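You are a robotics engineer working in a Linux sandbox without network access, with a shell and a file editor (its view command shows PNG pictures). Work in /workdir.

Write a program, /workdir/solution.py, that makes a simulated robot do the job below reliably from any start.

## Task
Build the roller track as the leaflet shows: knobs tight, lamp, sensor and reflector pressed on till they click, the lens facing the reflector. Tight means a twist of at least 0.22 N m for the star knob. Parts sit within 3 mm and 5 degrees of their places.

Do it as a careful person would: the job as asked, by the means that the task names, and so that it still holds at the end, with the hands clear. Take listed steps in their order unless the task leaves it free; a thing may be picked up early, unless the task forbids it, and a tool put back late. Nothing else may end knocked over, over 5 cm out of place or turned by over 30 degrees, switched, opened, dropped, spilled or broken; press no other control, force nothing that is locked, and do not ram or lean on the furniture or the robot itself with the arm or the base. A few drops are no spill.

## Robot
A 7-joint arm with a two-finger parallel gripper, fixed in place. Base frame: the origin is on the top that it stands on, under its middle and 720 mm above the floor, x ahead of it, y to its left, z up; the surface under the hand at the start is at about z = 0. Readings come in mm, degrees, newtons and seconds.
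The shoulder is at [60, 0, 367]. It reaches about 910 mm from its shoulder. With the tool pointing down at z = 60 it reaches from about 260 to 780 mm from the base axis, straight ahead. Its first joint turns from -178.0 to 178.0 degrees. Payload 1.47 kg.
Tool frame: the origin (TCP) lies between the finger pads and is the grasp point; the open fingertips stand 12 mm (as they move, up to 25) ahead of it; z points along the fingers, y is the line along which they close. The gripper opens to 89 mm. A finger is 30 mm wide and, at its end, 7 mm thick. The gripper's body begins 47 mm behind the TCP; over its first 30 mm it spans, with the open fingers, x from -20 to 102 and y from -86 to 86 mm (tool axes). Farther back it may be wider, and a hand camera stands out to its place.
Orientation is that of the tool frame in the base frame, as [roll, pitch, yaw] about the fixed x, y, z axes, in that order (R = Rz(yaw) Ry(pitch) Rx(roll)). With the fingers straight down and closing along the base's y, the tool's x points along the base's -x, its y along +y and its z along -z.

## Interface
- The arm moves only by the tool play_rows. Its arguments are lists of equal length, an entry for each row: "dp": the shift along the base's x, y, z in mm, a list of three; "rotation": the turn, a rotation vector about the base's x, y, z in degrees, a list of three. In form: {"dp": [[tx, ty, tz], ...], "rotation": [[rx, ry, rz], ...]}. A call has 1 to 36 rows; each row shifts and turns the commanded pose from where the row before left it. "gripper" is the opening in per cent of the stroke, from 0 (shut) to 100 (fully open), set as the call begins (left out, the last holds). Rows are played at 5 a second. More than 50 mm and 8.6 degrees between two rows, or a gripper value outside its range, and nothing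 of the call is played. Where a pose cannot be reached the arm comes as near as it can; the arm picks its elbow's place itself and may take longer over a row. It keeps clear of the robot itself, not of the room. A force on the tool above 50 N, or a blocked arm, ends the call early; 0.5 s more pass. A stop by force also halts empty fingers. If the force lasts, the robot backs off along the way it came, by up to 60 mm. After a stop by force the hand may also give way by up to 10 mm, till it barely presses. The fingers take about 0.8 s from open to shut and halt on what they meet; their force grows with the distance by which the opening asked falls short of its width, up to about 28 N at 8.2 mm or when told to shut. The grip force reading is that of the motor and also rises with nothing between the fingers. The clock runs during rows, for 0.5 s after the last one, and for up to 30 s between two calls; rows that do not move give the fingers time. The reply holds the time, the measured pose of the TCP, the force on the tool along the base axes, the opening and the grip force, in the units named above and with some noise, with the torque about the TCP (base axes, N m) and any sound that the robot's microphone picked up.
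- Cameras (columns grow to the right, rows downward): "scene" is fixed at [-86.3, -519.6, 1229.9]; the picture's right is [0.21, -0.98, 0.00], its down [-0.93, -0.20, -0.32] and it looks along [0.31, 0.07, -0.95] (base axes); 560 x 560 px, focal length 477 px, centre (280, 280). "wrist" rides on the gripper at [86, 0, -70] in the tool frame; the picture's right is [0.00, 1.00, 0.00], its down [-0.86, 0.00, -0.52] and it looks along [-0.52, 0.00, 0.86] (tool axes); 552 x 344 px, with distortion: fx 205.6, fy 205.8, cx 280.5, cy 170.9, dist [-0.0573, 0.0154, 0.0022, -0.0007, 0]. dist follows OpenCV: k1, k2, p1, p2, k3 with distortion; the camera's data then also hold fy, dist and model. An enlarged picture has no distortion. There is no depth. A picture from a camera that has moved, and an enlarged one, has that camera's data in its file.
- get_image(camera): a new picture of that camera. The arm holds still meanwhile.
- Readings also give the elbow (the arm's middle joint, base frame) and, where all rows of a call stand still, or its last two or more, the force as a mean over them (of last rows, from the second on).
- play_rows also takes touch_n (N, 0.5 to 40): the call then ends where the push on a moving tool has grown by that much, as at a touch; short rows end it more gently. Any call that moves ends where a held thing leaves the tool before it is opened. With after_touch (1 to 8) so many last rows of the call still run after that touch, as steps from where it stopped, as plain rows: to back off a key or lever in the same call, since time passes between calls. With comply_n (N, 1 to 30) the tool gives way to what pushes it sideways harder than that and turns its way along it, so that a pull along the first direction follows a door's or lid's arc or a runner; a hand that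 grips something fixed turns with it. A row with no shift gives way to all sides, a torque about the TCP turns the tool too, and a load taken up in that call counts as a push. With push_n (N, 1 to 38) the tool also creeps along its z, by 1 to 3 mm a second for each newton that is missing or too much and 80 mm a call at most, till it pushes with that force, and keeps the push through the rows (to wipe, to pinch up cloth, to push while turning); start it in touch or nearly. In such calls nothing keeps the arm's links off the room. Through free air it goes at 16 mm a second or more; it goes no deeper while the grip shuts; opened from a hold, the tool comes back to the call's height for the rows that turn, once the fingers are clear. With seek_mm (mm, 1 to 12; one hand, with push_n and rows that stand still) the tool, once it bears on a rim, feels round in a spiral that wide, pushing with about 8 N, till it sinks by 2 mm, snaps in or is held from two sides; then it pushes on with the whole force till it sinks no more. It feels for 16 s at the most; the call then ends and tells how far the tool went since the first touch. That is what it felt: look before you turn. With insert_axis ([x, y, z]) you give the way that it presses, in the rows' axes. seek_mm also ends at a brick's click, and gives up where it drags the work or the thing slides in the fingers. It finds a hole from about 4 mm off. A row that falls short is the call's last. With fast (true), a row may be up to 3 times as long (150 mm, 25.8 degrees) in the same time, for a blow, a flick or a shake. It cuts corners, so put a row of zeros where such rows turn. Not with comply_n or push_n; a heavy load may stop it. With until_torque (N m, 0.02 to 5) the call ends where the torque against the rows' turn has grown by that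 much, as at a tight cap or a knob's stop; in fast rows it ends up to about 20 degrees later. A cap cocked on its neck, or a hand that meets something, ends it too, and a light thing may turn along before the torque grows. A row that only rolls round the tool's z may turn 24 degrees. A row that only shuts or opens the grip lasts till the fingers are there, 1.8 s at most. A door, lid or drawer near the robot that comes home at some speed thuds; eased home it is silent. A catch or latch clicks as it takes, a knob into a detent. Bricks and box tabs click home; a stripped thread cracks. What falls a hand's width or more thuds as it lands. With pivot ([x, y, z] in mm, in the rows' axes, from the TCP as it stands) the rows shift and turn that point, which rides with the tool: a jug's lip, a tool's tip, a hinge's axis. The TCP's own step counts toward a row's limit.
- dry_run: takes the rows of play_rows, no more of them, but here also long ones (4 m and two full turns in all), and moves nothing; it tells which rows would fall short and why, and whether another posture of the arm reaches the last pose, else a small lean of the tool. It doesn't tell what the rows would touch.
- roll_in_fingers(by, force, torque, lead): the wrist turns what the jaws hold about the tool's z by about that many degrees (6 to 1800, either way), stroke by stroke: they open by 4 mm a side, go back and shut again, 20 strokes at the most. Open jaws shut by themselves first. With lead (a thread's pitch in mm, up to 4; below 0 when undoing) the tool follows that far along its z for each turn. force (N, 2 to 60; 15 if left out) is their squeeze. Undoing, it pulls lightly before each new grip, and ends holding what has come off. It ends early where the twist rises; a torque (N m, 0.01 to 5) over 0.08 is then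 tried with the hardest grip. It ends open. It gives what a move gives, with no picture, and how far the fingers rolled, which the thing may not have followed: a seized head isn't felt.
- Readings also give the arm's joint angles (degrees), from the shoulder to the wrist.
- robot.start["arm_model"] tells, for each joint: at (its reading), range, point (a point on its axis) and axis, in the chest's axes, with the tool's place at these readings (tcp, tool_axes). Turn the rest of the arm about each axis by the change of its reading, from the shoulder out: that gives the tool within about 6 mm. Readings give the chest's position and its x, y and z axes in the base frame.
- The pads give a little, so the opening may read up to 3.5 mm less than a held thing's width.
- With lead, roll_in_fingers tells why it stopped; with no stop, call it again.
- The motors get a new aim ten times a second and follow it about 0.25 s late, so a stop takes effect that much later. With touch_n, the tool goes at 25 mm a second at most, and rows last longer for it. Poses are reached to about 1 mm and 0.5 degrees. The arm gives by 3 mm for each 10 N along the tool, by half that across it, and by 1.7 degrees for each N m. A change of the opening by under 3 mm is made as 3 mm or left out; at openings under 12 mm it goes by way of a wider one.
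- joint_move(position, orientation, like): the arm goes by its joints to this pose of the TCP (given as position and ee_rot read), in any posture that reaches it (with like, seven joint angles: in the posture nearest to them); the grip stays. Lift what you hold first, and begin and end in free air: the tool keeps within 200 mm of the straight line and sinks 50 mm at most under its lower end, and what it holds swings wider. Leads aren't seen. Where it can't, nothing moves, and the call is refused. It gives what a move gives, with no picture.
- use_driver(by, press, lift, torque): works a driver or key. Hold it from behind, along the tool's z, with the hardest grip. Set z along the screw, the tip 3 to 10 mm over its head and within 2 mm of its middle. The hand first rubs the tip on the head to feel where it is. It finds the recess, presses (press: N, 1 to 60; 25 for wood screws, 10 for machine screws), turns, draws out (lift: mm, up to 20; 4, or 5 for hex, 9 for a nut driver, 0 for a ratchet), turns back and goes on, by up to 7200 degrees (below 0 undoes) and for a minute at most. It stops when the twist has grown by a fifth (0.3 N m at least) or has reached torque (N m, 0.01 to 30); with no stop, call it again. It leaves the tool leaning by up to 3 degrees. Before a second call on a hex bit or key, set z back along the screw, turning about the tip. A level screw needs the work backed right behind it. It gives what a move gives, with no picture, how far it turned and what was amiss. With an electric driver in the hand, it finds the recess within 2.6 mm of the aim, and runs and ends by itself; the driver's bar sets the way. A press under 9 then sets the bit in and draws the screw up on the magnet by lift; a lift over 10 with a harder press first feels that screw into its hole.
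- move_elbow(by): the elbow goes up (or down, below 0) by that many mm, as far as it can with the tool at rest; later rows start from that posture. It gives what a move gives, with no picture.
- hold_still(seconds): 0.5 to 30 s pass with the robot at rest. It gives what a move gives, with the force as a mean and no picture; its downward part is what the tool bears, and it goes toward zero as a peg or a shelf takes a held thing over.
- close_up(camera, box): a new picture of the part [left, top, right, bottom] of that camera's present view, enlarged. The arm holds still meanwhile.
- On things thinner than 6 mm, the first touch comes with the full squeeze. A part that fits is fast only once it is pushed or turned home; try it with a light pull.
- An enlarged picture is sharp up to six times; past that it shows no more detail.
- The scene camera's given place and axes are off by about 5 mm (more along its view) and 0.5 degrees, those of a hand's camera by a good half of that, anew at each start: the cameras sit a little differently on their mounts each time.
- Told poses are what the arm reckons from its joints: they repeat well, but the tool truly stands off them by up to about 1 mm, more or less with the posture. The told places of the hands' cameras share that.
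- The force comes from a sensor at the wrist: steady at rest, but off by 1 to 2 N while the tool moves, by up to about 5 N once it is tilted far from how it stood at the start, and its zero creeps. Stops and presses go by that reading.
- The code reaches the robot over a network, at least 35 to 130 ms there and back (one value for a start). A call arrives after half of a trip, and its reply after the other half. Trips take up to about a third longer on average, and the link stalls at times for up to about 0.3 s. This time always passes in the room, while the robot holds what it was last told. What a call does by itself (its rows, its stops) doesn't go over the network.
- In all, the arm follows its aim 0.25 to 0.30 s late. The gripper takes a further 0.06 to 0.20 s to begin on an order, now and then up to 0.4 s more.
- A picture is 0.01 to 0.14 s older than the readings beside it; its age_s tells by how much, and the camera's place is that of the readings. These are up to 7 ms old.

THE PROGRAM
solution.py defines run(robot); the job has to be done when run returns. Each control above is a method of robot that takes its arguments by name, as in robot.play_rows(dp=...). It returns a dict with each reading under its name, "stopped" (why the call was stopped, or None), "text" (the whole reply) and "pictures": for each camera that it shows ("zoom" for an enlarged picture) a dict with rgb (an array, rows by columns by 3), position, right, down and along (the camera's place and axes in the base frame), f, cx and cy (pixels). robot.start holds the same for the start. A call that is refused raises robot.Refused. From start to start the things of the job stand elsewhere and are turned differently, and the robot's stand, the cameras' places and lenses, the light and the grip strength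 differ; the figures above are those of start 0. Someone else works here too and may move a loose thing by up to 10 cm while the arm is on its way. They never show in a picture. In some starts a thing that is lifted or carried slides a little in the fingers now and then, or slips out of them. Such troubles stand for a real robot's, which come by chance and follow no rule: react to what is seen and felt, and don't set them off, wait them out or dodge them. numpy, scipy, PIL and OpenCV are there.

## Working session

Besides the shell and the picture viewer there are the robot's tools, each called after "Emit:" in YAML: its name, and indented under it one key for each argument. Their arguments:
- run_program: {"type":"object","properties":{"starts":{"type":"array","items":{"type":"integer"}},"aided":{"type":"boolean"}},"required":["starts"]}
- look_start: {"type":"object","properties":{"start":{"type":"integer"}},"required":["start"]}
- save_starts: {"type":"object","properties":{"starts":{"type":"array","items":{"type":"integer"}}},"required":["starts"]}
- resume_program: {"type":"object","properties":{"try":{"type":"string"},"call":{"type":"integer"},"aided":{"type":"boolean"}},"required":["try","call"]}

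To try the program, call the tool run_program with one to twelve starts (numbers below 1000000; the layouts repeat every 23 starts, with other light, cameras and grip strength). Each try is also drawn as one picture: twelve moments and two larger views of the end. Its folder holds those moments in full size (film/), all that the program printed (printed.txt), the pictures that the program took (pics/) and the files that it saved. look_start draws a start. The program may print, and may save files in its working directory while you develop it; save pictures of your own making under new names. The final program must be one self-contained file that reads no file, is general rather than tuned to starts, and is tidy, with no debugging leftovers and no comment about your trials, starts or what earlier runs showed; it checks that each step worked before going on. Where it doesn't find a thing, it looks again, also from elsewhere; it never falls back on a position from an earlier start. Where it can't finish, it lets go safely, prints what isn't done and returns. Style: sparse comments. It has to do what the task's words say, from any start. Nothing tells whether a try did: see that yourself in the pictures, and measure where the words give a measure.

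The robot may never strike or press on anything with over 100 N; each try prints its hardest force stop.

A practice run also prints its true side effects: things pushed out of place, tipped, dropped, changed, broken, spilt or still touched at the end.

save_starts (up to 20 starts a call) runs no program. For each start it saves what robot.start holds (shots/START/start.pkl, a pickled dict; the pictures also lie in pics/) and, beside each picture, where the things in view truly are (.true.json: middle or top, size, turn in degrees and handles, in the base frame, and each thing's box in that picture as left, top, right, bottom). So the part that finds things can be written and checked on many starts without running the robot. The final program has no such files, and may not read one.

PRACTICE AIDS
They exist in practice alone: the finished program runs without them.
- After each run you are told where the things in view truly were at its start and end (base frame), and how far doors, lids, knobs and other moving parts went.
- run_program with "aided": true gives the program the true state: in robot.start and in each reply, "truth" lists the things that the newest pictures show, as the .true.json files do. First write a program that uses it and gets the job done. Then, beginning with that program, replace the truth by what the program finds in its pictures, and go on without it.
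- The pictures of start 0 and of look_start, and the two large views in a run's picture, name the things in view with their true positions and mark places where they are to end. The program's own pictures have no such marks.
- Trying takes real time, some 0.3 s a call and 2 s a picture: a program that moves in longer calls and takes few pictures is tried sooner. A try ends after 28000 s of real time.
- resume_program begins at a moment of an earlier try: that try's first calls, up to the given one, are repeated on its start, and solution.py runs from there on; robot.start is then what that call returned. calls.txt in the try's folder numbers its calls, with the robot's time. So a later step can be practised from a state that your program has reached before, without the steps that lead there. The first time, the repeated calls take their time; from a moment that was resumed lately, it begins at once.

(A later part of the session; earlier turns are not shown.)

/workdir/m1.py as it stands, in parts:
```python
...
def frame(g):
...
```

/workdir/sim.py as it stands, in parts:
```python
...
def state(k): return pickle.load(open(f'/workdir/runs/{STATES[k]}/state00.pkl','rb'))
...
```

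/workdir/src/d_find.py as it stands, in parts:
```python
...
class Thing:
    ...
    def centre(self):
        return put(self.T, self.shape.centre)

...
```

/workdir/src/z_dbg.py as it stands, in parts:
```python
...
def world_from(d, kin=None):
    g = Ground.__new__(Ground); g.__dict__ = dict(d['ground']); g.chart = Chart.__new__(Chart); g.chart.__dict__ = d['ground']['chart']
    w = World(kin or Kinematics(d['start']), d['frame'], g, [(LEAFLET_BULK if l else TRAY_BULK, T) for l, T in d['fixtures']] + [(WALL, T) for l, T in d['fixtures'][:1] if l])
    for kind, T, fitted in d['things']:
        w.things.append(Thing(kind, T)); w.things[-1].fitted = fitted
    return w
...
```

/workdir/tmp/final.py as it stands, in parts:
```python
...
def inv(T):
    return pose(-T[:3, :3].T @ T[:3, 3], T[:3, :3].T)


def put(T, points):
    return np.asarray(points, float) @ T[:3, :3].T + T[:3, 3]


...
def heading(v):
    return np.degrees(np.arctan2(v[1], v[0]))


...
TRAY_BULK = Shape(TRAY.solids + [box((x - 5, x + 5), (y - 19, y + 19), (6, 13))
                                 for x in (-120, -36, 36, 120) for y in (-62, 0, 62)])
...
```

```bash
cd /workdir; cat src/a_geo.py src/b_shapes.py
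```

```text
"""Builds the roller track: finds the parts with the hand camera and fits them in the leaflet's order."""
import collections
import contextlib
import functools
import itertools

import cv2
import numpy as np
from scipy import ndimage
from scipy.spatial import ConvexHull
from scipy.spatial.transform import Rotation

X, Y, Z = np.eye(3)


# ---------------------------------------------------------------- geometry (mm, degrees)

def turn(axis, degrees):
    x, y, z = axis
    c, s = np.cos(np.radians(degrees)), np.sin(np.radians(degrees))
    k = 1 - c
    return np.array([[c + x * x * k, x * y * k - z * s, x * z * k + y * s],
                     [y * x * k + z * s, c + y * y * k, y * z * k - x * s],
                     [z * x * k - y * s, z * y * k + x * s, c + z * z * k]])


def pose(p=(0, 0, 0), R=None):
    T = np.eye(4)
    T[:3, 3] = p
    if R is not None:
        T[:3, :3] = R
    return T


def flat(x, y, z=0.0, yaw=0.0):
    return pose((x, y, z), turn(Z, yaw))


def twist(v):
    return pose(v[:3], Rotation.from_rotvec(v[3:], degrees=True).as_matrix())


def rotvec(R):
    return Rotation.from_matrix(R[:3, :3]).as_rotvec(degrees=True)


def untwist(T):
    return np.r_[T[:3, 3], rotvec(T)]


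def inv(T):
    return pose(-T[:3, :3].T @ T[:3, 3], T[:3, :3].T)


def put(T, points):
    return np.asarray(points, float) @ T[:3, :3].T + T[:3, 3]


def shifted(T, by):
    return pose(T[:3, 3] + by, T[:3, :3])


def unrolled(T, up):
    """A pose rolled about its x axis till its z axis points up as far as it can."""
    x = T[:3, 0]
    y = unit(np.cross(up, x))
    return pose(T[:3, 3], np.c_[x, y, np.cross(x, y)])


def norm(v):
    return np.sqrt(np.einsum("...i,...i", v, v))


def unit(v):
    v = np.asarray(v, float)
    return v / (norm(v)[..., None] + 1e-12)


def wrap(degrees, period=360):
    return (degrees + period / 2) % period - period / 2


def heading(v):
    return np.degrees(np.arctan2(v[1], v[0]))


def angle(a, b):
    return np.degrees(np.arccos(np.clip(unit(a) @ unit(b), -1, 1)))


def passes(body, eye, rays):
    """Which rays pass through the sphere round a body."""
    to_centre = body.centre - eye
    return (to_centre @ to_centre - body.radius ** 2) * np.einsum("ij,ij->i", rays, rays) < (rays @ to_centre) ** 2


class Solid:
    """A convex piece of a thing, with its colour's name."""

    def __init__(self, points, tone=None, creases=True):
        hull = ConvexHull(points)
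        self.tone = tone
        self.vertices = hull.points[hull.vertices]
        self.planes, face = np.unique(np.round(hull.equations, 6), axis=0, return_inverse=True)
        self.centre = self.vertices.mean(0)
        self.radius = norm(self.vertices - self.centre).max()
        rows = [(*np.delete(hull.simplices[i], k), face[i], face[j])
                for i, near in enumerate(hull.neighbors) for k, j in enumerate(near)
                if j > i and face[i] != face[j]]
        a, b, left, right = np.array(rows).T
        self.ends = np.stack([hull.points[a], hull.points[b]], 1)
        self.sides = np.stack([self.planes[left], self.planes[right]], 1)
        self.sharp = (np.sum(self.sides[:, 0, :3] * self.sides[:, 1, :3], 1) < 0.85) & creases

    def entry(self, eye, rays):
        """The multiple of each ray at which it enters the solid; infinite where it misses."""
        result = np.full(len(rays), np.inf)
        near = passes(self, eye, rays)
        if near.any():
            slope = rays[near] @ self.planes[:, :3].T
            t = -(self.planes[:, :3] @ eye + self.planes[:, 3]) / np.where(slope == 0, 1e-12, slope)
            first = np.where(slope < 0, t, -np.inf).max(1)
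            last = np.where(slope >= 0, t, np.inf).min(1)
            result[near] = np.where((first < last) & (last > 0), first, np.inf)
        return result


def corners(x, y, z):
    return np.array(list(itertools.product(x, y, z)), float)


def box(x, y, z, tone=None, bevel=0.0):
    if not bevel:
        return Solid(corners(x, y, z), tone)
    full = np.array([x, y, z], float)
    inset = full + [bevel, -bevel]
    return Solid(np.vstack([corners(*np.where(np.arange(3)[:, None] == k, full, inset)) for k in range(3)]),
                 tone, creases=False)


def lathe(profile, tone=None, at=(0, 0, 0), axis=2, sides=24, creases=True):
    t = np.arange(sides) * 2 * np.pi / sides
    points = np.vstack([np.c_[r * np.cos(t), r * np.sin(t), np.full(sides, h)] for r, h in profile])
    return Solid(np.roll(points, axis + 1, 1) + at, tone, creases)


class Shape:
    """Solids, and rims of holes as (centre, radius) in faces that look up."""

    def __init__(self, solids, holes=(), contour_only=False):
        self.solids, self.holes, self.contour_only = solids, holes, contour_only
        self.vertices = np.vstack([s.vertices for s in solids])
        self.boxes = np.array([[s.vertices.min(0) for s in solids], [s.vertices.max(0) for s in solids]])
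        self.centre = (self.vertices.min(0) + self.vertices.max(0)) / 2
        self.radius = norm(self.vertices - self.centre).max()

    def entry(self, eye, rays):
        result = np.full(len(rays), np.inf)
        near = passes(self, eye, rays)
        if near.any():
            result[near] = np.min([s.entry(eye, rays[near]) for s in self.solids], 0)
        return result

    def gap(self, points, limit):
        """About how far each point is outside the shape, up to a limit."""
        result, columns = np.full(len(points), float(limit)), points.T.copy()
        low, high = self.boxes[0] - limit, self.boxes[1] + limit
        for k in np.flatnonzero(np.all((low < columns.max(1)) & (high > columns.min(1)), 1)):
            near = np.all((columns > low[k, :, None]) & (columns < high[k, :, None]), 0)
            if near.any():
                planes = self.solids[k].planes
                result[near] = np.minimum(result[near], (planes[:, :3] @ columns[:, near] + planes[:, 3:]).max(0))
        return result

    def outline(self, eye, spacing):
        """Points on the edges seen from eye: place, direction, outward side, length, tone, and whether on the contour."""
        rows = []
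        for s in self.solids:
            front = s.sides[..., :3] @ eye + s.sides[..., 3] > 0
            keep = (front[:, 0] != front[:, 1]) | (front.all(1) & s.sharp)
            rows.append((s.ends[keep], s.sides[keep, :, :3].sum(1), np.tile(s.centre, (keep.sum(), 1)), ~front[keep].all(1),
                         np.full(keep.sum(), s.tone, object)))
        for centre, radius in self.holes:
            t = np.arange(13) * np.pi / 6
            ring = centre + radius * 1.035 * np.c_[np.cos(t), np.sin(t), 0 * t]
            rows.append((np.stack([ring[:-1], ring[1:]], 1), np.tile(Z, (12, 1)), np.tile(centre, (12, 1)), np.zeros(12, bool),
                         np.full(12, None)))
        ends, out, inner, rim, tone = (np.concatenate(c) for c in zip(*rows))
        span = ends[:, 1] - ends[:, 0]
        count = np.maximum(1, np.round(norm(span) / spacing)).astype(int)
        k = np.repeat(np.arange(len(ends)), count)
        share = (np.arange(len(k)) - np.repeat(np.cumsum(count) - count, count) + 0.5) / count[k]
        points = ends[k, 0] + span[k] * share[:, None]
        side = unit(np.cross(span[k], points - eye))
        side *= np.where(np.sum(side * (points - inner[k]), 1) < 0, -1, 1)[:, None]
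        rays = points + 0.15 * np.where(rim[k, None], side, unit(out[k])) - eye
        hit = self.entry(eye, rays)
        seen = np.isinf(hit) if self.contour_only else hit > 1 - 0.6 / norm(rays)
        return tuple(a[seen] for a in (points, unit(span[k]), side, norm(span[k]) / count[k], tone[k], np.isinf(hit)))


def clearance(points, bodies, limit):
    """How far the points keep from the bodies, given as (shape, pose), up to a limit."""
    columns = points.T.copy()
    low, high = columns.min(1), columns.max(1)
    for bulk, T in bodies:
        centre = put(T, bulk.centre)
        if norm(np.maximum(np.maximum(low - centre, centre - high), 0)) < bulk.radius + limit:
            limit = min(limit, bulk.gap((T[:3, :3].T @ (columns - T[:3, 3:])).T, limit).min())
            if limit < -3:
                break
    return limit


def gaps(points, bodies, limit):
    """How far each point keeps from the bodies, up to a limit."""
    return np.min([bulk.gap(put(inv(T), points), limit) for bulk, T in bodies], 0)


def swept(points, direction, distances):
    return (points + np.multiply.outer(distances, direction)[:, None]).reshape(-1, 3)
# ---------------------------------------------------------------- the things and the hand

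TOP = 52.0
SLOTS = 52.0 * (np.arange(6) - 2.5)
STUDS = [(u, v) for v in (86, -86) for u in (-90, 90)]
PEG_U, PIN_U, SOCKET_U, SIDE_V = 168.0, 200.0, -170.0, 86.0


def post(radius, low, high, at=(0, 0, 0), axis=2):
    return lathe([(radius * 1.03, low), (radius * 1.03, high)], at=at, axis=axis, sides=12)


def frame_shapes():
    """The frame as seen and as bumped into: x runs toward the end stop, y toward the lamp's side."""
    seen = [box((186, 214), (-58, 58), (22, TOP), "blue"), box((-188, -168), (-58, 58), (12, 32), "blue")]
    bulk = list(seen)
    for s in (1, -1):
        wall, flange = sorted((s * 58, s * 70.3)), sorted((s * 70.3, s * 104))
        seen += [box((-190, 214), flange, (TOP - 4, TOP), "blue"), box((-190, 214), wall, (0, TOP - 12), "blue")]
        for a, b in zip([-190, *(SLOTS + 4.7)], [*(SLOTS - 4.7), 214]):
            ridge = (a + 3 * (a > -190), b - 3 * (b < 214))
            seen.append(Solid(np.vstack([corners((a, b), wall, (TOP - 12, TOP - 3)), corners(ridge, wall, [TOP])]), "blue"))
        peg = np.vstack([corners((-5, 5), (-5, 5), (0, 12)), corners((-3.3, 3.3), (-3.3, 3.3), [15])])
        seen += [Solid(peg + [PEG_U, s * SIDE_V, TOP]),
                 lathe([(4, 0), (4, 22), (2.2, 26)], at=(PIN_U, s * 32, TOP), sides=16)]
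        bulk += [box((-190, 214), wall, (0, TOP)), box((-190, 214), flange, (TOP - 4, TOP)),
                 box((-190, 214), sorted((s * 70, s * 97)), (0, 4)),
                 post(7, 0, 15, (PEG_U, s * SIDE_V, TOP)), post(4, 0, 26, (PIN_U, s * 32, TOP))]
    seen += [lathe([(3, 0), (3, 14.5), (2, 16)], at=(u, v, TOP), sides=16) for u, v in STUDS]
    seen.append(lathe([(8, 0), (8, 9), (6, 12)], at=(SOCKET_U, SIDE_V, TOP), creases=False))
    bulk += [post(3, 0, 16, (u, v, TOP)) for u, v in STUDS] + [post(8, 0, 12, (SOCKET_U, SIDE_V, TOP))]
    return Shape(seen), Shape(bulk)


def roller_shape(tone):
    caps = [lathe([(12, end * 54.9), (12, end * 55.6)], "cap", axis=0) for end in (1, -1) if tone == "steel"]
    return Shape([lathe([(13.3, -54.9), (15, -53.3), (15, 53.3), (13.3, 54.9)], tone, axis=0, sides=32, creases=False),
                  lathe([(3.2, -67), (4, -66.2), (4, 66.2), (3.2, 67)], "steel", axis=0, sides=16, creases=False), *caps])


def knob_shape():
    solids = [lathe([(8, 0), (8, 22)], "black", creases=False)]
    for lobe in range(6):
        t = np.radians(np.linspace(-30, 30, 7) + 60 * lobe)
        r = 14.8 + 1.95 * np.cos(6 * t)
        rings = [np.c_[np.r_[0, (r - b) * np.cos(t)], np.r_[0, (r - b) * np.sin(t)], np.full(8, h)]
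                 for b, h in ((0.7, 22), (0, 23), (0, 33.5), (1.1, 35))]
        solids.append(Solid(np.vstack(rings), "black", creases=False))
    return Shape(solids, contour_only=True)


def lamp_shape():
    t = np.radians(np.linspace(0, 84, 7))
    dome = [(15.6, 16.4), *zip(15.6 * np.cos(t), 37 + 15.7 * np.sin(t))]
    return Shape([lathe([(16.2, 0), (16.2, 16.4)], "black", creases=False), lathe(dome, "orange", creases=False)])


FRAME, FRAME_BULK = frame_shapes()
FRAME_SPACE = Shape([box((-165, 183), (-55, 55), (0, TOP)), box((-190, 214), (-104, 104), (TOP, 200))])
ROLLER_BULK = Shape([post(15, -55, 55, axis=0), post(4, -67, 67, axis=0)])
SHAPES = {
    "steel roller": roller_shape("steel"),
    "brake roller": roller_shape("black"),
    "guide rail": Shape([box((-145, 145), (-18, 22), (0, 3), "yellow"), box((-145, 145), (-22, -18), (0, 22), "yellow")],
                        [(np.array([u, 6, 3]), 4) for u in (-90, 90)]),
    "star knob": knob_shape(),
    "end stop": Shape([box((-49.9, 49.9), (-11.9, 11.9), (0, 45), "red")], [(np.array([u, 0, 45]), 4.85) for u in (-32, 32)]),
    "reflector": Shape([box((-11, 11), (-12.5, 12.5), (0, 17), "white"), box((-11, 11), (-12.5, 12.5), (17, 21.5), "white", 1),
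                        box((-15, 15), (-4.5, 4.5), (21.5, 54), "white", 1), box((-12, 12), (3, 5.3), (26, 51), "red")]),
    "light sensor": Shape([box((-11, 11), (-11, 11), (0, 17), "green"), box((-11, 11), (-11, 11), (17, 50), "green", 1.4),
                           lathe([(7.5, 11), (7.5, 18.6), (6.5, 19.6)], "black", (0, 0, 38), 1, creases=False),
                           lathe([(4, -11), (4, -16)], "steel", (0, 0, 29), 1, 16, creases=False)]),
    "signal lamp": lamp_shape(),
}
BULKS = {
    "steel roller": ROLLER_BULK,
    "brake roller": ROLLER_BULK,
    "guide rail": SHAPES["guide rail"],
    "star knob": Shape([post(8, 0, 22), post(16.5, 22, 35)]),
    "end stop": SHAPES["end stop"],
    "reflector": Shape([box((-11, 11), (-12.5, 12.5), (0, 21.5)), box((-15, 15), (-4.5, 5.3), (21.5, 54))]),
    "light sensor": Shape([box((-11, 11), (-11, 11), (0, 50)), box((-8, 8), (-16, 21), (25, 46))]),
    "signal lamp": Shape([post(16, 0, 16), post(15.5, 16, 52)]),
}

LEAFLET = Shape([Solid([(x, y, z) for x in (-210, 210) for y, z in ((0, 0), (135, 265), (138, 264), (4, 0))], "white")])
LEAFLET_BULK = Shape([Solid([(x, y, z) for x in (-215, 215) for y, z in ((-4, 0), (131, 268), (140, 268), (197, 0))])])
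WALL = Shape([box((-1100, 1100), (195, 250), (0, 1200))])
TRAY = Shape([box((-134, 134), (-95, 95), (0, 6), "wood")])
TRAY_BULK = Shape(TRAY.solids + [box((x - 5, x + 5), (y - 19, y + 19), (6, 13))
                                 for x in (-120, -36, 36, 120) for y in (-62, 0, 62)])
STAND = Shape([box((-140, 140), (-128, 224), (68, 100)), post(118, 0, 68, (0, 40, 0)), post(62, 100, 440, (60, 0, 0)),
               post(40, 100, 1200, (-105, 165, 0))])
STROKE = 89
CAMERA = (86, 0, -70)


def tip_depth(width):
    """How far the fingertips stand ahead of the TCP at an opening."""
    return np.sqrt(55 ** 2 - (width / 2 - 9) ** 2) - 30


def finger_solids(width, grow=0.0):
    h, tip, solids = width / 2, tip_depth(width), []
    for s in (1, -1):
        for half, outline in ((15, [(0, 0), (7, 0), (7, -17), (0, -17)]),
                              (15, [(0, -17), (11, -17), (11, -39), (0, -39)]),
                              (17, [(0, -39), (15, -39), (29, -57), (32, -70), (0, -70)]),
                              (8, [(20, -57), (30, -57), (42, -74), (42, -88), (20, -100)])):
            solids.append(Solid([(x, s * (h + y + (grow if y else -grow)), tip + z + grow * (z > -50))
                                 for x in (-half - grow, half + grow) for y, z in outline]))
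    return solids


PALM = Solid(np.vstack([corners((-23, 23), (-51, 51), [-47]), corners((-37, 37), (-50, 50), (-110, -150))]))
HAND_SOLIDS = [PALM, box((-58, -30), (-19, 19), (-122, -68)), box((70, 108), (-18, 18), (-100, -57)),
               Solid(np.vstack([corners([30], (-8, 8), (-122, -102)), corners([80], (-8, 8), (-98, -78))])),
               post(45, -250, -150)]


@functools.lru_cache(maxsize=None)
def finger_shape(width):
    return Shape(finger_solids(width, 1.2) + [PALM])


def skin(solids, spacing):
    """Points on the solids' corners and edges, and across their larger faces."""
    points = []
    for s in solids:
        pairs = [(a, b) for a, b in itertools.combinations(s.vertices, 2)
                 if np.abs(s.planes[:, :3] @ (a + b) / 2 + s.planes[:, 3]).min() < 1e-3]
        points += [np.linspace(a, b, int(norm(b - a) / spacing) + 2) for a, b in pairs]
    points = np.vstack(points)
    return points[np.unique(np.round(points / (0.6 * spacing)), axis=0, return_index=True)[1]]


@functools.lru_cache(maxsize=None)
def hand_points(width, fine=True):
    solids = finger_solids(width)
    tips, rest = solids[0::4] + solids[1::4], solids[2::4] + solids[3::4] + HAND_SOLIDS
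    return np.vstack([skin(tips, 5 if fine else 14), skin(rest, 14 if fine else 28)])


@functools.lru_cache(maxsize=None)
def part_points(kind, fine=False):
    return skin(SHAPES[kind].solids, 4) if fine else skin(BULKS[kind].solids, 10)
```

```bash
cd /workdir; export OMP_NUM_THREADS=1; (N=30 python3 sim.py 15 > tmp/s15.txt 2>&1 &) ; N=30 python3 sim.py 16 > tmp/s16.txt 2>&1; sleep 5; cat tmp/s15.txt tmp/s16.txt
```

```text
== layout 15 frame [ 283. -289.] FAILED there is no way to grip the brake roller picks 5 rows 513 76s 
     [5 brake roller]
     examined
     TROUBLE there is no way to grip the brake roller
     examined
     TROUBLE there is no way to grip the brake roller
== layout 16 frame [283.  10.] OK picks 17 rows 1472 176s 
     [0 steel roller]
     grasp steel roller cost 7.1 hold [-15. 0. 0.] open 39 direct True z [0.27 -0.06 -0.96] rest 0
     [4 steel roller]
     examined
     grasp steel roller cost 17.9 hold [75. 0. 0.] open 17 direct False z [-0.02 -0.28 -0.96] rest 0
     grasp steel roller cost 17.3 hold [75. 0. 0.] open 17 direct False z [-0.02 -0.28 -0.96] rest 0
     park steel roller at [63. 460. 15.] up [0. 0. 1.] z [-0. -0. -1.]
     [13 reflector]
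     press z [0. 0.1 -0.99] q [-28. 9. 0. 152. 13. 23. 49.]
     [14 light sensor]
     press z [-0.21 0. -0.98] q [-46. -8. 0. 173. -21. 24. -26.]
```

```bash
cd /workdir; cat src/d_find.py
```

```text
# ---------------------------------------------------------------- finding things

class Chart:
    """A grid over the table, onto which pictures are laid as if all they show lay at one height."""

    def __init__(self, views, centre, half, cell, masks=()):
        self.views, self.cell = views, cell
        self.origin = np.array(centre[:2]) - half
        ticks = np.arange(0, 2 * half + cell / 2, cell)
        self.xy = np.dstack(np.meshgrid(ticks, ticks)) + self.origin
        self.clear = [view.clear_of(masks) for view in views]

    def at(self, grid, points):
        cells = np.moveaxis((points[..., :2] - self.origin) / self.cell, -1, 0)[::-1]
        return ndimage.map_coordinates(grid, cells, "f4", order=1, mode="nearest")

    def covered(self, bodies, heights, margin):
        """The cells within a margin of the bodies at any of the heights."""
        result = np.zeros(self.xy.shape[:2], bool)
        for bulk, T in bodies:
            near = norm(self.xy - put(T, bulk.centre)[:2]) < bulk.radius + margin
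            for z in heights if near.any() else []:
                result[near] |= bulk.gap(put(inv(T), np.c_[self.xy[near], np.full(near.sum(), z)]), margin + 1) < margin
        return result

    def layers(self, z):
        """For each view: the cells that it shows at a height, and their pixels."""
        points = np.dstack([self.xy, np.full(self.xy.shape[:2], z)])
        for view, clear in zip(self.views, self.clear):
            rows, columns = (np.flatnonzero(view.shows(points[::8, ::8], -40).any(k)) for k in (1, 0))
            if len(rows):
                part = np.s_[max(8 * rows[0] - 8, 0):8 * rows[-1] + 9, max(8 * columns[0] - 8, 0):8 * columns[-1] + 9]
                pixels = view.project(points[part])
                steep = ramp(norm(points[part] - view.eye), 2.2 * (view.eye[2] - z), 1.4 * (view.eye[2] - z))
                yield view, part, pixels, view.inside(pixels) * lookup(clear, pixels / 6) * steep

    def level(self, tones, z):
        """How much of the tones each cell shows, and by how many views. The blue frame hides what is behind it."""
        amount, seen = np.zeros((2, *self.xy.shape[:2]), "f4")
        for view, part, pixels, weight in self.layers(z):
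            if tones != "blue":
                weight = weight * (1 - 0.9 * view.tone("blue", pixels))
            amount[part] += weight * view.tone(tones, pixels)
            seen[part] += weight
        return amount / (seen + 0.02), seen

    def peaks(self, tones, z, inner, outer, yaws, count, allowed=True, least=0.25):
        """Level poses at which the inner rectangles show the tones and the outer ones don't, best first."""
        share, seen = self.level(tones, z)
        known = np.minimum(seen, 1)
        reach = int(norm(np.abs(np.reshape(inner + outer, (-1, 2, 2))).max(2)).max() / self.cell) + 1
        offsets = np.dstack(np.meshgrid(*[np.arange(-reach, reach + 1) * self.cell] * 2))
        best, best_yaw = np.zeros((2, *share.shape))
        for yaw in yaws:
            x, y = np.moveaxis(offsets @ turn(Z, yaw)[:2, :2], 2, 0)
            means = []
            for rectangles, doubt in ((inner, 0), (outer, 0.5)):
                kernel = np.any([(x >= a) & (x <= b) & (y >= c) & (y <= d) for a, b, c, d in rectangles], 0).astype("f4")
                total, weight = (cv2.filter2D(m, -1, kernel / kernel.sum(), borderType=cv2.BORDER_CONSTANT)
                                 for m in (share * known, known))
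                means.append((total + doubt * 0.3 * (1 - weight)) / (weight + 0.3 * (1 - weight)))
            better = (means[0] - means[1] > best) & allowed
            best[better], best_yaw[better] = (means[0] - means[1])[better], yaw
        found = []
        while len(found) < count and best.max() > least:
            k = np.unravel_index(best.argmax(), best.shape)
            found.append((best[k], flat(*self.xy[k], 0, best_yaw[k])))
            local = (self.xy - self.xy[k]) @ turn(Z, best_yaw[k])[:2, :2]
            best[np.all(np.abs(local) < np.abs(inner).max(0)[1::2] * 1.5 + 6, 2)] = 0
        return found


def blob(length, width, gap=8, band=12):
    """A rectangle and a band round it."""
    a, b = length / 2, width / 2
    c, d = a + gap, b + gap
    return [(-a, a, -b, b)], [(-c, c, d, d + band), (-c, c, -d - band, -d), (c, c + band, -d, d), (-c - band, -c, -d, d)]


class Kind:
    """How a kind of part is found: its tones at a height, its size from above, the turns to try on a find
    and the score of a clear sight. Its rests tell which of its directions may point down, and how many regrips it is from upright then."""

    def __init__(self, count, tones, height, size, turns, clear, rests=()):
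        self.count, self.tones, self.height, self.size, self.turns, self.clear = count, tones, height, size, turns, clear
        self.rests = [(-Z, 0), *rests]


SIDES = [(X, 1), (-X, 1), (Y, 1), (-Y, 1)]
KINDS = {
    "guide rail": Kind(2, "yellow", 6, (284, 40), (0, 180), 0.8, [(unit((0, -6, -5)), 0.5), (-Y, 1), (unit((0, -7, 6)), 1.5), (unit((0, 3, 7)), 2)]),
    "end stop": Kind(1, "red", 25, (96, 22), (0,), 0.7, [(X, 1), (-X, 1), (Y, 2), (-Y, 2)]),
    "steel roller": Kind(5, "steel", 19, (108, 24), (0,), 0.35),
    "brake roller": Kind(1, "black", 19, (106, 26), (0,), 0.45),
    "signal lamp": Kind(1, "orange", 32, (24, 24), (0,), 0.6, SIDES),
    "light sensor": Kind(1, "green", 28, (20, 20), range(0, 360, 45), 0.55, SIDES + [(Z, 2)]),
    "reflector": Kind(1, "white red", 22, (20, 20), range(0, 360, 45), 0.5, [(X, 1), (-X, 1), (unit((0, 4, 1)), 1), (unit((0, -4, 1)), 1), (Z, 2)]),
    "star knob": Kind(4, "black", 28, (26, 26), (0, 30), 0.55, SIDES + [(Z, 2)]),
}


def resting(kind, down=-Z):
    """The pose in which a part lies at the origin with one of its directions down."""
    axis = np.cross(down, -Z)
    R = turn(unit(axis) if norm(axis) > 0.01 else X, angle(down, -Z))
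    return pose(-R @ SHAPES[kind].centre * [1, 1, 0] - Z * (SHAPES[kind].vertices @ R[2]).min(), R)


class Thing:
    def __init__(self, kind, T, score=1.0):
        self.kind, self.T, self.score = kind, T, score
        self.shape, self.bulk = SHAPES[kind], BULKS[kind]
        self.fitted, self.sure, self.examined = False, True, False
        self.failed, self.bad_places, self.drags = [], [], 0

    @property
    def centre(self):
        return put(self.T, self.shape.centre)

    @property
    def points(self):
        return put(self.T, part_points(self.kind))

    @property
    def is_long(self):
        return self.shape.radius > 40

    @property
    def is_upright(self):
        return self.T[2, 2] > 0.99

    @property
    def rest(self):
        return min(KINDS[self.kind].rests, key=lambda rest: self.T[2, :3] @ rest[0])


def shown(view, shape, T, blockers):
    """The share of a shape that a view shows."""
    points = put(T, shape.centre + 0.7 * (shape.vertices[::max(1, len(shape.vertices) // 24)] - shape.centre))
    within = points[view.shows(points, 8)]
    return (~view.hidden(within, blockers)).sum() / len(points) if len(within) else 0


def nearest_views(views, shape, T, blockers, count=4):
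    """The views that show the most of a shape."""
    shares = [shown(view, shape, T, blockers) for view in views]
    worth = [share ** 2 * view.f / norm(view.eye - put(T, shape.centre)) * (share > 0.25) for view, share in zip(views, shares)]
    return [views[k] for k in np.argsort(worth)[::-1][:count] if worth[k] > 0]


def match(views, kind, guesses, blockers, reach=12):
    """The best fit of a part from the guessed poses. A roller may lie on the tray."""
    shape = SHAPES[kind]
    views = nearest_views(views, shape, guesses[0], blockers)
    raised = ("roller" in kind) * min(len(views) / 2, 1)
    spread = [reach, reach, 4 * raised, 0, 10 * raised, 20 * (kind != "signal lamp")]
    best = Thing(kind, guesses[0], 0.0)
    for T in guesses if views else []:
        T, quality, _ = fit(views, shape, T, spread, reach, blockers, flat(*put(T, shape.centre), heading(T[:3, 0])))
        score = quality * np.sqrt(agreement(views, shape, T, blockers))
        if score > best.score:
            best = Thing(kind, T, score)
    return best


def find_parts(chart, ground, kind, blockers):
    """The parts of a kind that stand upright, clear of the blockers."""
    spec, count, found = KINDS[kind], KINDS[kind].count, []
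    yaws = range(0, 180, 4 if spec.size[0] > 200 else 9) if spec.size[0] > spec.size[1] else [0]
    allowed = ground.holds(chart.xy) & ~chart.covered(blockers, [spec.height], 8)
    for contrast, T in chart.peaks(spec.tones, spec.height, *blob(*spec.size), yaws, count + 5, allowed):
        if sum(t.score > 0.75 * contrast for t in found) >= count:
            break
        thing = match(chart.views, kind, [T @ flat(0, 0, 18 * ("roller" in kind), yaw) for yaw in spec.turns], blockers)
        log(f"   cand {kind} {np.round(thing.centre)} {heading(thing.T[:3, 0]):.0f} contrast {contrast:.2f} score {thing.score:.2f}")
        thing.score = np.sqrt(thing.score * contrast)
        if thing.score > 0.5 and all(norm(thing.centre - t.centre) > 20 for t in found):
            found.append(thing)
    return sorted(found, key=lambda t: -t.score)[:count]


@functools.lru_cache(maxsize=None)
def probes(kind):
    """Points about a part's middle, within its coloured pieces and round them, with the weights that they count by."""
    shape = SHAPES[kind]
    points = np.random.default_rng(0).uniform(shape.vertices.min(0) - 10, shape.vertices.max(0) + 10, (8000, 3))
    gap = Shape([s for s in shape.solids if s.tone in KINDS[kind].tones]).gap(points, 12)
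    inner, outer = points[gap < 0][:110], points[(gap > 4) & (gap < 10)][:110]
    return np.vstack([inner, outer]) - shape.centre, np.repeat([1 / len(inner), -0.5 / len(outer)], [len(inner), len(outer)])


def settle(views, kind, T, blockers):
    """The part fitted freely from a guess. It has to lie on something, and if it stands on the table, it stands straight."""
    shape = SHAPES[kind]
    T, quality, _ = fit(views, shape, T, [8, 8, 8, 12, 12, 15], 8, blockers)
    lowest = put(T, shape.vertices)[:, 2].min()
    if kind == "end stop" and T[2, 2] < -0.5:
        T = T @ pose(2 * shape.centre, turn(X, 180))
    if "roller" in kind:
        T = unrolled(T, Z)
    elif angle(T[:3, 2], Z) < 7 and lowest < 3:
        T = flat(*put(T, shape.centre)[:2], 0, heading(T[:3, 0])) @ resting(kind)
    room = gaps(put(T, part_points(kind)), blockers, 9)
    floating, sunk = min(room.min(), lowest), max(-np.percentile(room, 8), 0) + max(-lowest, 0)
    possible = (0.5 + 0.5 * ramp(max(floating, sunk), 8, 3)) * ramp(np.mean(room < 1.5), 0.6, 0.4)
    return Thing(kind, T, quality * np.sqrt(agreement(views, shape, T, blockers)) * possible)


def search(chart, kind, blockers, count, allowed=True):
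    """Parts of a kind, however they lie, best first. Poses are shifted and turned till they fill
    the space in which the views agree on the part's colour, and then fitted to the edges."""
    spec, shape, cell = KINDS[kind], SHAPES[kind], chart.cell
    layers = [(z, *chart.level(spec.tones, z)) for z in np.arange(cell / 2, 125, cell)]
    space = np.array([share ** 2 * ramp(seen, 0, 1.6) * (allowed & ~chart.covered(blockers, [z], 2)) for z, share, seen in layers])
    origin = np.r_[chart.origin, cell / 2]
    points, weights = probes(kind)
    starts = np.array([turn(Z, yaw) @ resting(kind, down)[:3, :3] for down, _ in spec.rests for yaw in range(0, 360, 15)])
    dense, found = ndimage.gaussian_filter(space, 6 / cell), []
    while len(found) < count and dense.max() > 0.12:
        labels = ndimage.label(dense > 0.7 * dense.max())[0]
        lump = labels == labels.flat[dense.argmax()]
        dense[ndimage.binary_dilation(lump, iterations=5)] = 0
        R, p = starts, np.tile(np.argwhere(lump).mean(0)[::-1] * cell + origin, (len(starts), 1))
        for step in np.geomspace(shape.radius / 3, 1.5, 16):
            moves = np.array([twist(step * v * [1, 1, 1, *[50 / shape.radius] * 3]) for v in np.r_[np.eye(7, 6), -np.eye(6)]])
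            R, p = moves[:, None, :3, :3] @ R, p + moves[:, None, :3, 3]
            cells = (R @ points.T + (p - origin)[..., None]) / cell
            fill = ndimage.map_coordinates(space, np.moveaxis(cells, 2, 0)[::-1], order=1) @ weights
            R, p, fill = (a[fill.argmax(0), np.arange(len(starts))] for a in (R, p, fill))
        best = fill.reshape(-1, 6).argmax(1) + np.arange(0, len(fill), 6)
        guesses = [pose(p[k], R[k]) @ pose(-shape.centre) for k in best[np.argsort(-fill[best])] if fill[k] >= fill.max() - 0.2]
        views = nearest_views(chart.views, shape, guesses[0], blockers)
        things = [settle(views, kind, T, blockers) for T in guesses if views and fill.max() > 0.15]
        found.append(max(things, key=lambda t: t.score, default=Thing(kind, guesses[0], 0.0)))
        found[-1].score *= ramp(fill.max(), 0.1, 0.4)
        log(f"   lump {kind} {found[-1].centre.round()} up {found[-1].T[2, :3].round(2)} fill {fill.max():.2f} score {found[-1].score:.2f} others {sorted({(round(float(t.score), 2), t.rest[1]) for t in things})[::-1][1:5]}")
    return sorted(found, key=lambda t: -t.score)


class Ground:
    """Where the table is, and what stands on it that the job has no name for."""

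    def __init__(self, views, frame):
        self.chart = Chart(views, frame[:3, 3], 850, 5, [(STAND, np.eye(4))])
        self.unknown = self.chart.level("table", 0)[0] < 0.5
        wide = cv2.morphologyEx((~self.unknown).astype("u1"), cv2.MORPH_OPEN, np.ones((5, 5)))
        _, labels, stats, _ = cv2.connectedComponentsWithStats(wide | self.chart.covered([(FRAME_BULK, frame)], [TOP], 30))
        cells = np.argwhere(labels == 1 + stats[1:, 4].argmax())[:, ::-1]
        self.top = cv2.fillConvexPoly(np.zeros_like(wide), cv2.convexHull(cells), 1)
        self.top[self.chart.covered([(STAND, np.eye(4))], [84], 0)] = 0
        self.clutter = np.zeros(wide.shape, "f4")

    def holds(self, points):
        return self.chart.at(cv2.erode(self.top, np.ones((5, 5))), points) > 0.5

    def explain(self, bodies):
        """Whatever else hides the table is taken to be the taller, the wider it is."""
        self.unknown &= ~self.chart.covered(bodies, [2, 15, 30, TOP - 2], 14)
        unknown = cv2.morphologyEx(self.unknown.astype("u1"), cv2.MORPH_OPEN, np.ones((2, 2)))
        self.clutter = unknown * (30 + 2 * self.chart.cell * cv2.distanceTransform(unknown, cv2.DIST_L2, 3))


def table_colour(views, centre):
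    """The prevailing colour round a place."""
    points = np.c_[np.dstack(np.meshgrid(*[np.arange(-280, 281, 12)] * 2)).reshape(-1, 2) + centre[:2], np.zeros(47 * 47)]
    colours = np.vstack([v.sample(v.project(points[v.shows(points)])) for v in views if v.shows(points).any()])
    colours = colours[colours[:, 1] > colours[:, 2] + 0.06]
    colour = np.median(colours, 0)
    for within in (0.1, 0.06, 0.06):
        colour = np.median(colours[norm(colours[:, 1:] - colour[1:]) < within], 0)
    return colour


def find_frame(views, centre):
    """The frame's pose, or None. Also corrects the hand camera's place, which all the views share."""
    chart = Chart(views, centre, 550, 5)
    inner = [(-200, 200, 62, 100), (-200, 200, -100, -62)]
    outer = [(-150, 150, -25, 25), (-200, 200, 125, 150), (-200, 200, -150, -125), (220, 245, -100, 100), (-245, -220, -100, 100)]
    for _, T in chart.peaks("blue", TOP - 4, inner, outer, range(0, 180, 3), 1):
        views = nearest_views(views, FRAME, T, [], 10)
        T = calibrate(views, T @ pose((-12, 0, 0)), 26, lambda points, tone, contour: contour & (np.abs(points[:, 0]) < 160))[0]
        guesses = [T @ pose((12, 0, 0)) @ flat(0, 0, 0, yaw) @ pose((-12, 0, 0)) for yaw in (0, 180)]
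        T = max((fit(views, FRAME, G, [10, 10, 0, 0, 0, 3], 14) for G in guesses), key=lambda r: r[1])[0]
        T, quality = calibrate(views, calibrate(views, T, 10)[0], 3)
        if quality > 0.5:
            return T
    return None


def calibrate(views, frame, reach, pick=None, blockers=()):
    def pose_of(x):
        views[0].mount[:] = twist(x[3:])
        return frame @ flat(x[0], x[1], 0, x[2])

    def edges_of(now, within):
        return [Edges(v, FRAME, now, within, blockers, 10, pick) for v in views]

    x, quality, _ = refine(edges_of, pose_of, np.r_[0, 0, 0, untwist(views[0].mount)], [9, 9, 2, 2, 2, 3, 0.3, 0.3, 0.3], reach)
    log("   calibrate", np.round(x, 2), round(quality, 2))
    return pose_of(x), quality


def find_fixtures(ground, frame):
    """Standing leaflets, the wall that they back onto and the roller tray, as (bulk, pose)."""
    chart, found = ground.chart, []
    inner = [(-208, 208, 2, 26), (-208, -180, 0, 90), (180, 208, 0, 90)]
    outer = [(-210, 210, -36, -6), (220, 260, -10, 60), (-260, -220, -10, 60)]
    inland = cv2.erode(ground.top, np.ones((15, 15))) > 0
    for contrast, T in chart.peaks("white", 0, inner, outer, range(0, 360, 5), 2, inland):
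        T, quality, _ = fit(nearest_views(chart.views, LEAFLET, T, [], 6), LEAFLET, T, [12, 12, 0, 0, 0, 4], 20, about=T)
        log("   leaflet", np.round(T[:2, 3]), round(heading(T[:3, 0])), round(contrast, 2), round(quality, 2))
        if contrast > 0.55:
            found.append((LEAFLET_BULK, T))
    found += [(WALL, T) for _, T in found[:1]]
    for contrast, T in chart.peaks("wood", 6, *blob(262, 184), range(0, 180, 5), 1, inland, 0.08):
        T, quality, _ = fit(nearest_views(chart.views, TRAY, T, []), TRAY, T, [10, 10, 0, 0, 0, 4], 14, [(FRAME_BULK, frame)])
        log("   tray", np.round(T[:2, 3]), round(heading(T[:3, 0])), round(contrast, 2), round(quality, 2))
        if quality > 0.3:
            found.append((TRAY_BULK, T))
    return found
```

```bash
cd /workdir; ls runs/025_start15 runs/025_start15/film | head -60; cat t44.py; python3 - <<'E'
from sim import *
d=state(15); w=world_from(d)
print(w.frame.round(2), w.kin.shoulder)
for t in w.things: print(t.kind,t.centre.round(), put(inv(w.frame),t.centre).round(), heading(t.T[:3,0]).round(), t.T[2,:3].round(2))
for b,T in w.fixtures: print(b is TRAY_BULK, T[:3,3].round(), heading(T[:3,0]).round(), put(inv(w.frame),T[:3,3]).round())
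E
```

```text
runs/025_start15:
calls.txt
film
film.png
fit024.jpg
fit025.jpg
fit026.jpg
fit027.jpg
fit028.jpg
fit029.jpg
fit030.jpg
fit031.jpg
fit032.jpg
fit033.jpg
fit034.jpg
fit035.jpg
fit036.jpg
fit037.jpg
fit038.jpg
fit039.jpg
fit040.jpg
fit041.jpg
fit042.jpg
fit043.jpg
fit050.jpg
fit057.jpg
fit064.jpg
fit071.jpg
fit078.jpg
fit085.jpg
fit092.jpg
fit099.jpg
log.txt
pics
printed.txt
shots.pkl
solution.py
state00.pkl
state01.pkl
state02.pkl
state03.pkl
state04.pkl
state05.pkl

runs/025_start15/film:
00_0s.png
01_28s.png
02_62s.png
03_89s.png
04_130s.png
05_156s.png
06_210s.png
07_260s.png
08_332s.png
09_412s.png
10_484s.png
11_574s.png
from sim import *
for k in (15,16,2,4,9,11,18,22):
    w=world_from(state(k)); target=w.frame@leaflet_steps()[5].place
    for th in w.loose():
        p=put(inv(w.frame),th.centre)
        if 'roller' in th.kind and -235<p[0]<-190:
            t=time.time(); g=w.grasp(th,target); cost=g.cost if g else 40; t1=time.time()-t
            d=w.drag(th,target,cost)
            print(k,th.kind,th.centre.round(),round(heading(th.T[:3,0])),g and (round(g.cost,1),g.hold.centre[0],g.opening,g.T[:3,2],g.direct,g.lift[0]),'drag',d and (d[1].round(),d[0][:3,2]),f'{t1:.0f} {time.time()-t:.0f}s',flush=True)
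[[  -0.     -1.      0.    283.28]
 [   1.     -0.      0.   -289.47]
 [   0.      0.      1.      0.  ]
 [   0.      0.      0.      1.  ]] [ 60.    -0.01 367.  ]
guide rail [ 456. -576.   11.] [-286. -173.   11.] -89.0 [0. 0. 1.]
guide rail [ 438. -221.   11.] [  68. -155.   11.] -90.0 [0. 0. 1.]
end stop [  85. -265.   22.] [ 25. 198.  22.] 174.0 [0. 0. 1.]
steel roller [546. 210.  16.] [ 499. -263.   16.] 158.0 [0.03 0.   1.  ]
steel roller [ 270. -215.   15.] [74. 13. 15.] 71.0 [-0.03 -0.    1.  ]
steel roller [244. -28.  20.] [261.  39.  20.] -0.0 [0.01 0.   1.  ]
steel roller [244.  96.  20.] [385.  38.  20.] 0.0 [ 0.01 -0.    1.  ]
steel roller [401.  34.  20.] [ 324. -118.   20.] 0.0 [ 0.06 -0.    1.  ]
brake roller [207. -86.  15.] [204.  76.  15.] 12.0 [ 0. -0.  1.]
signal lamp [ 150. -727.   26.] [-438.  134.   26.] 0.0 [0. 0. 1.]
light sensor [ 325. -744.   25.] [-454.  -41.   25.] -119.0 [0. 0. 1.]
reflector [ 103. -608.   27.] [-318.  181.   27.] -105.0 [0. 0. 1.]
star knob [  56. -550.   18.] [-261.  228.   18.] 30.0 [0. 0. 1.]
star knob [ 335. -612.   18.] [-323.  -51.   18.] 24.0 [0. 0. 1.]
star knob [ 322. -531.   18.] [-241.  -39.   18.] 6.0 [0. 0. 1.]
star knob [ 534. -526.   18.] [-237. -250.   18.] 18.0 [0. 0. 1.]
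False [0. 0. 0.] 0.0 [290. 283.   0.]
False [ 499. -219.    0.] -89.0 [  70. -216.    0.]
True [323.  34.   0.] 0.0 [323. -40.   0.]
False [ 499. -219.    0.] -89.0 [  70. -216.    0.]
```

View /workdir/runs/025_start15/film/11_574s.png

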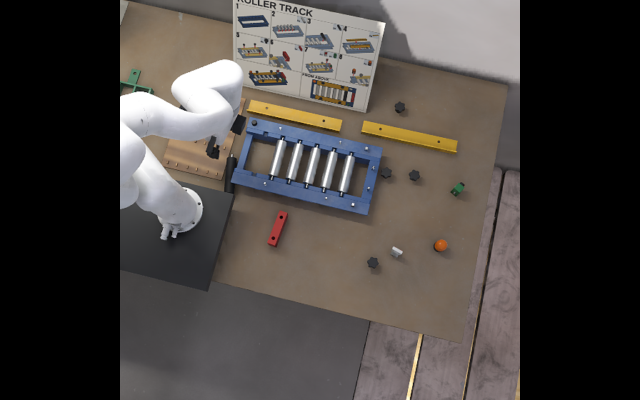

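```bash
cd /workdir; ls runs/025_start15/pics | head; grep -n "examined" runs/025_start15/log.txt | head; ls shots/15 shots/15/pics 2>/dev/null
```

```text
000_scene.json
000_scene.png
000_wrist.json
000_wrist.png
004_zoom.json
004_zoom.png
005_zoom.json
005_zoom.png
009_zoom.json
009_zoom.png
251:  examined brake roller [206.4 -85.5  14.4] up [0.02 0.   1.  ] yaw -169 [0.8, 0.79]
275:  examined brake roller [206.1 -85.7  14.1] up [0.02 0.   1.  ] yaw -169 [0.83, 0.82]
299:  examined brake roller [206.2 -85.7  14.2] up [0.03 0.   1.  ] yaw -169 [0.85, 0.84]
324:  examined brake roller [206.2 -85.6  15.7] up [-0.01  0.    1.  ] yaw -168 [0.84, 0.83]
348:  examined brake roller [205.9 -85.3  15.1] up [-0.  0.  1.] yaw -168 [0.85, 0.84]
372:  examined brake roller [206.  -85.4  15.2] up [-0.  0.  1.] yaw -168 [0.85, 0.84]
396:  examined brake roller [206.4 -85.4  15.4] up [-0.  0.  1.] yaw -168 [0.85, 0.84]
421:  examined brake roller [206.3 -85.5  14.7] up [-0.02  0.    1.  ] yaw 12 [0.79, 0.73]
```

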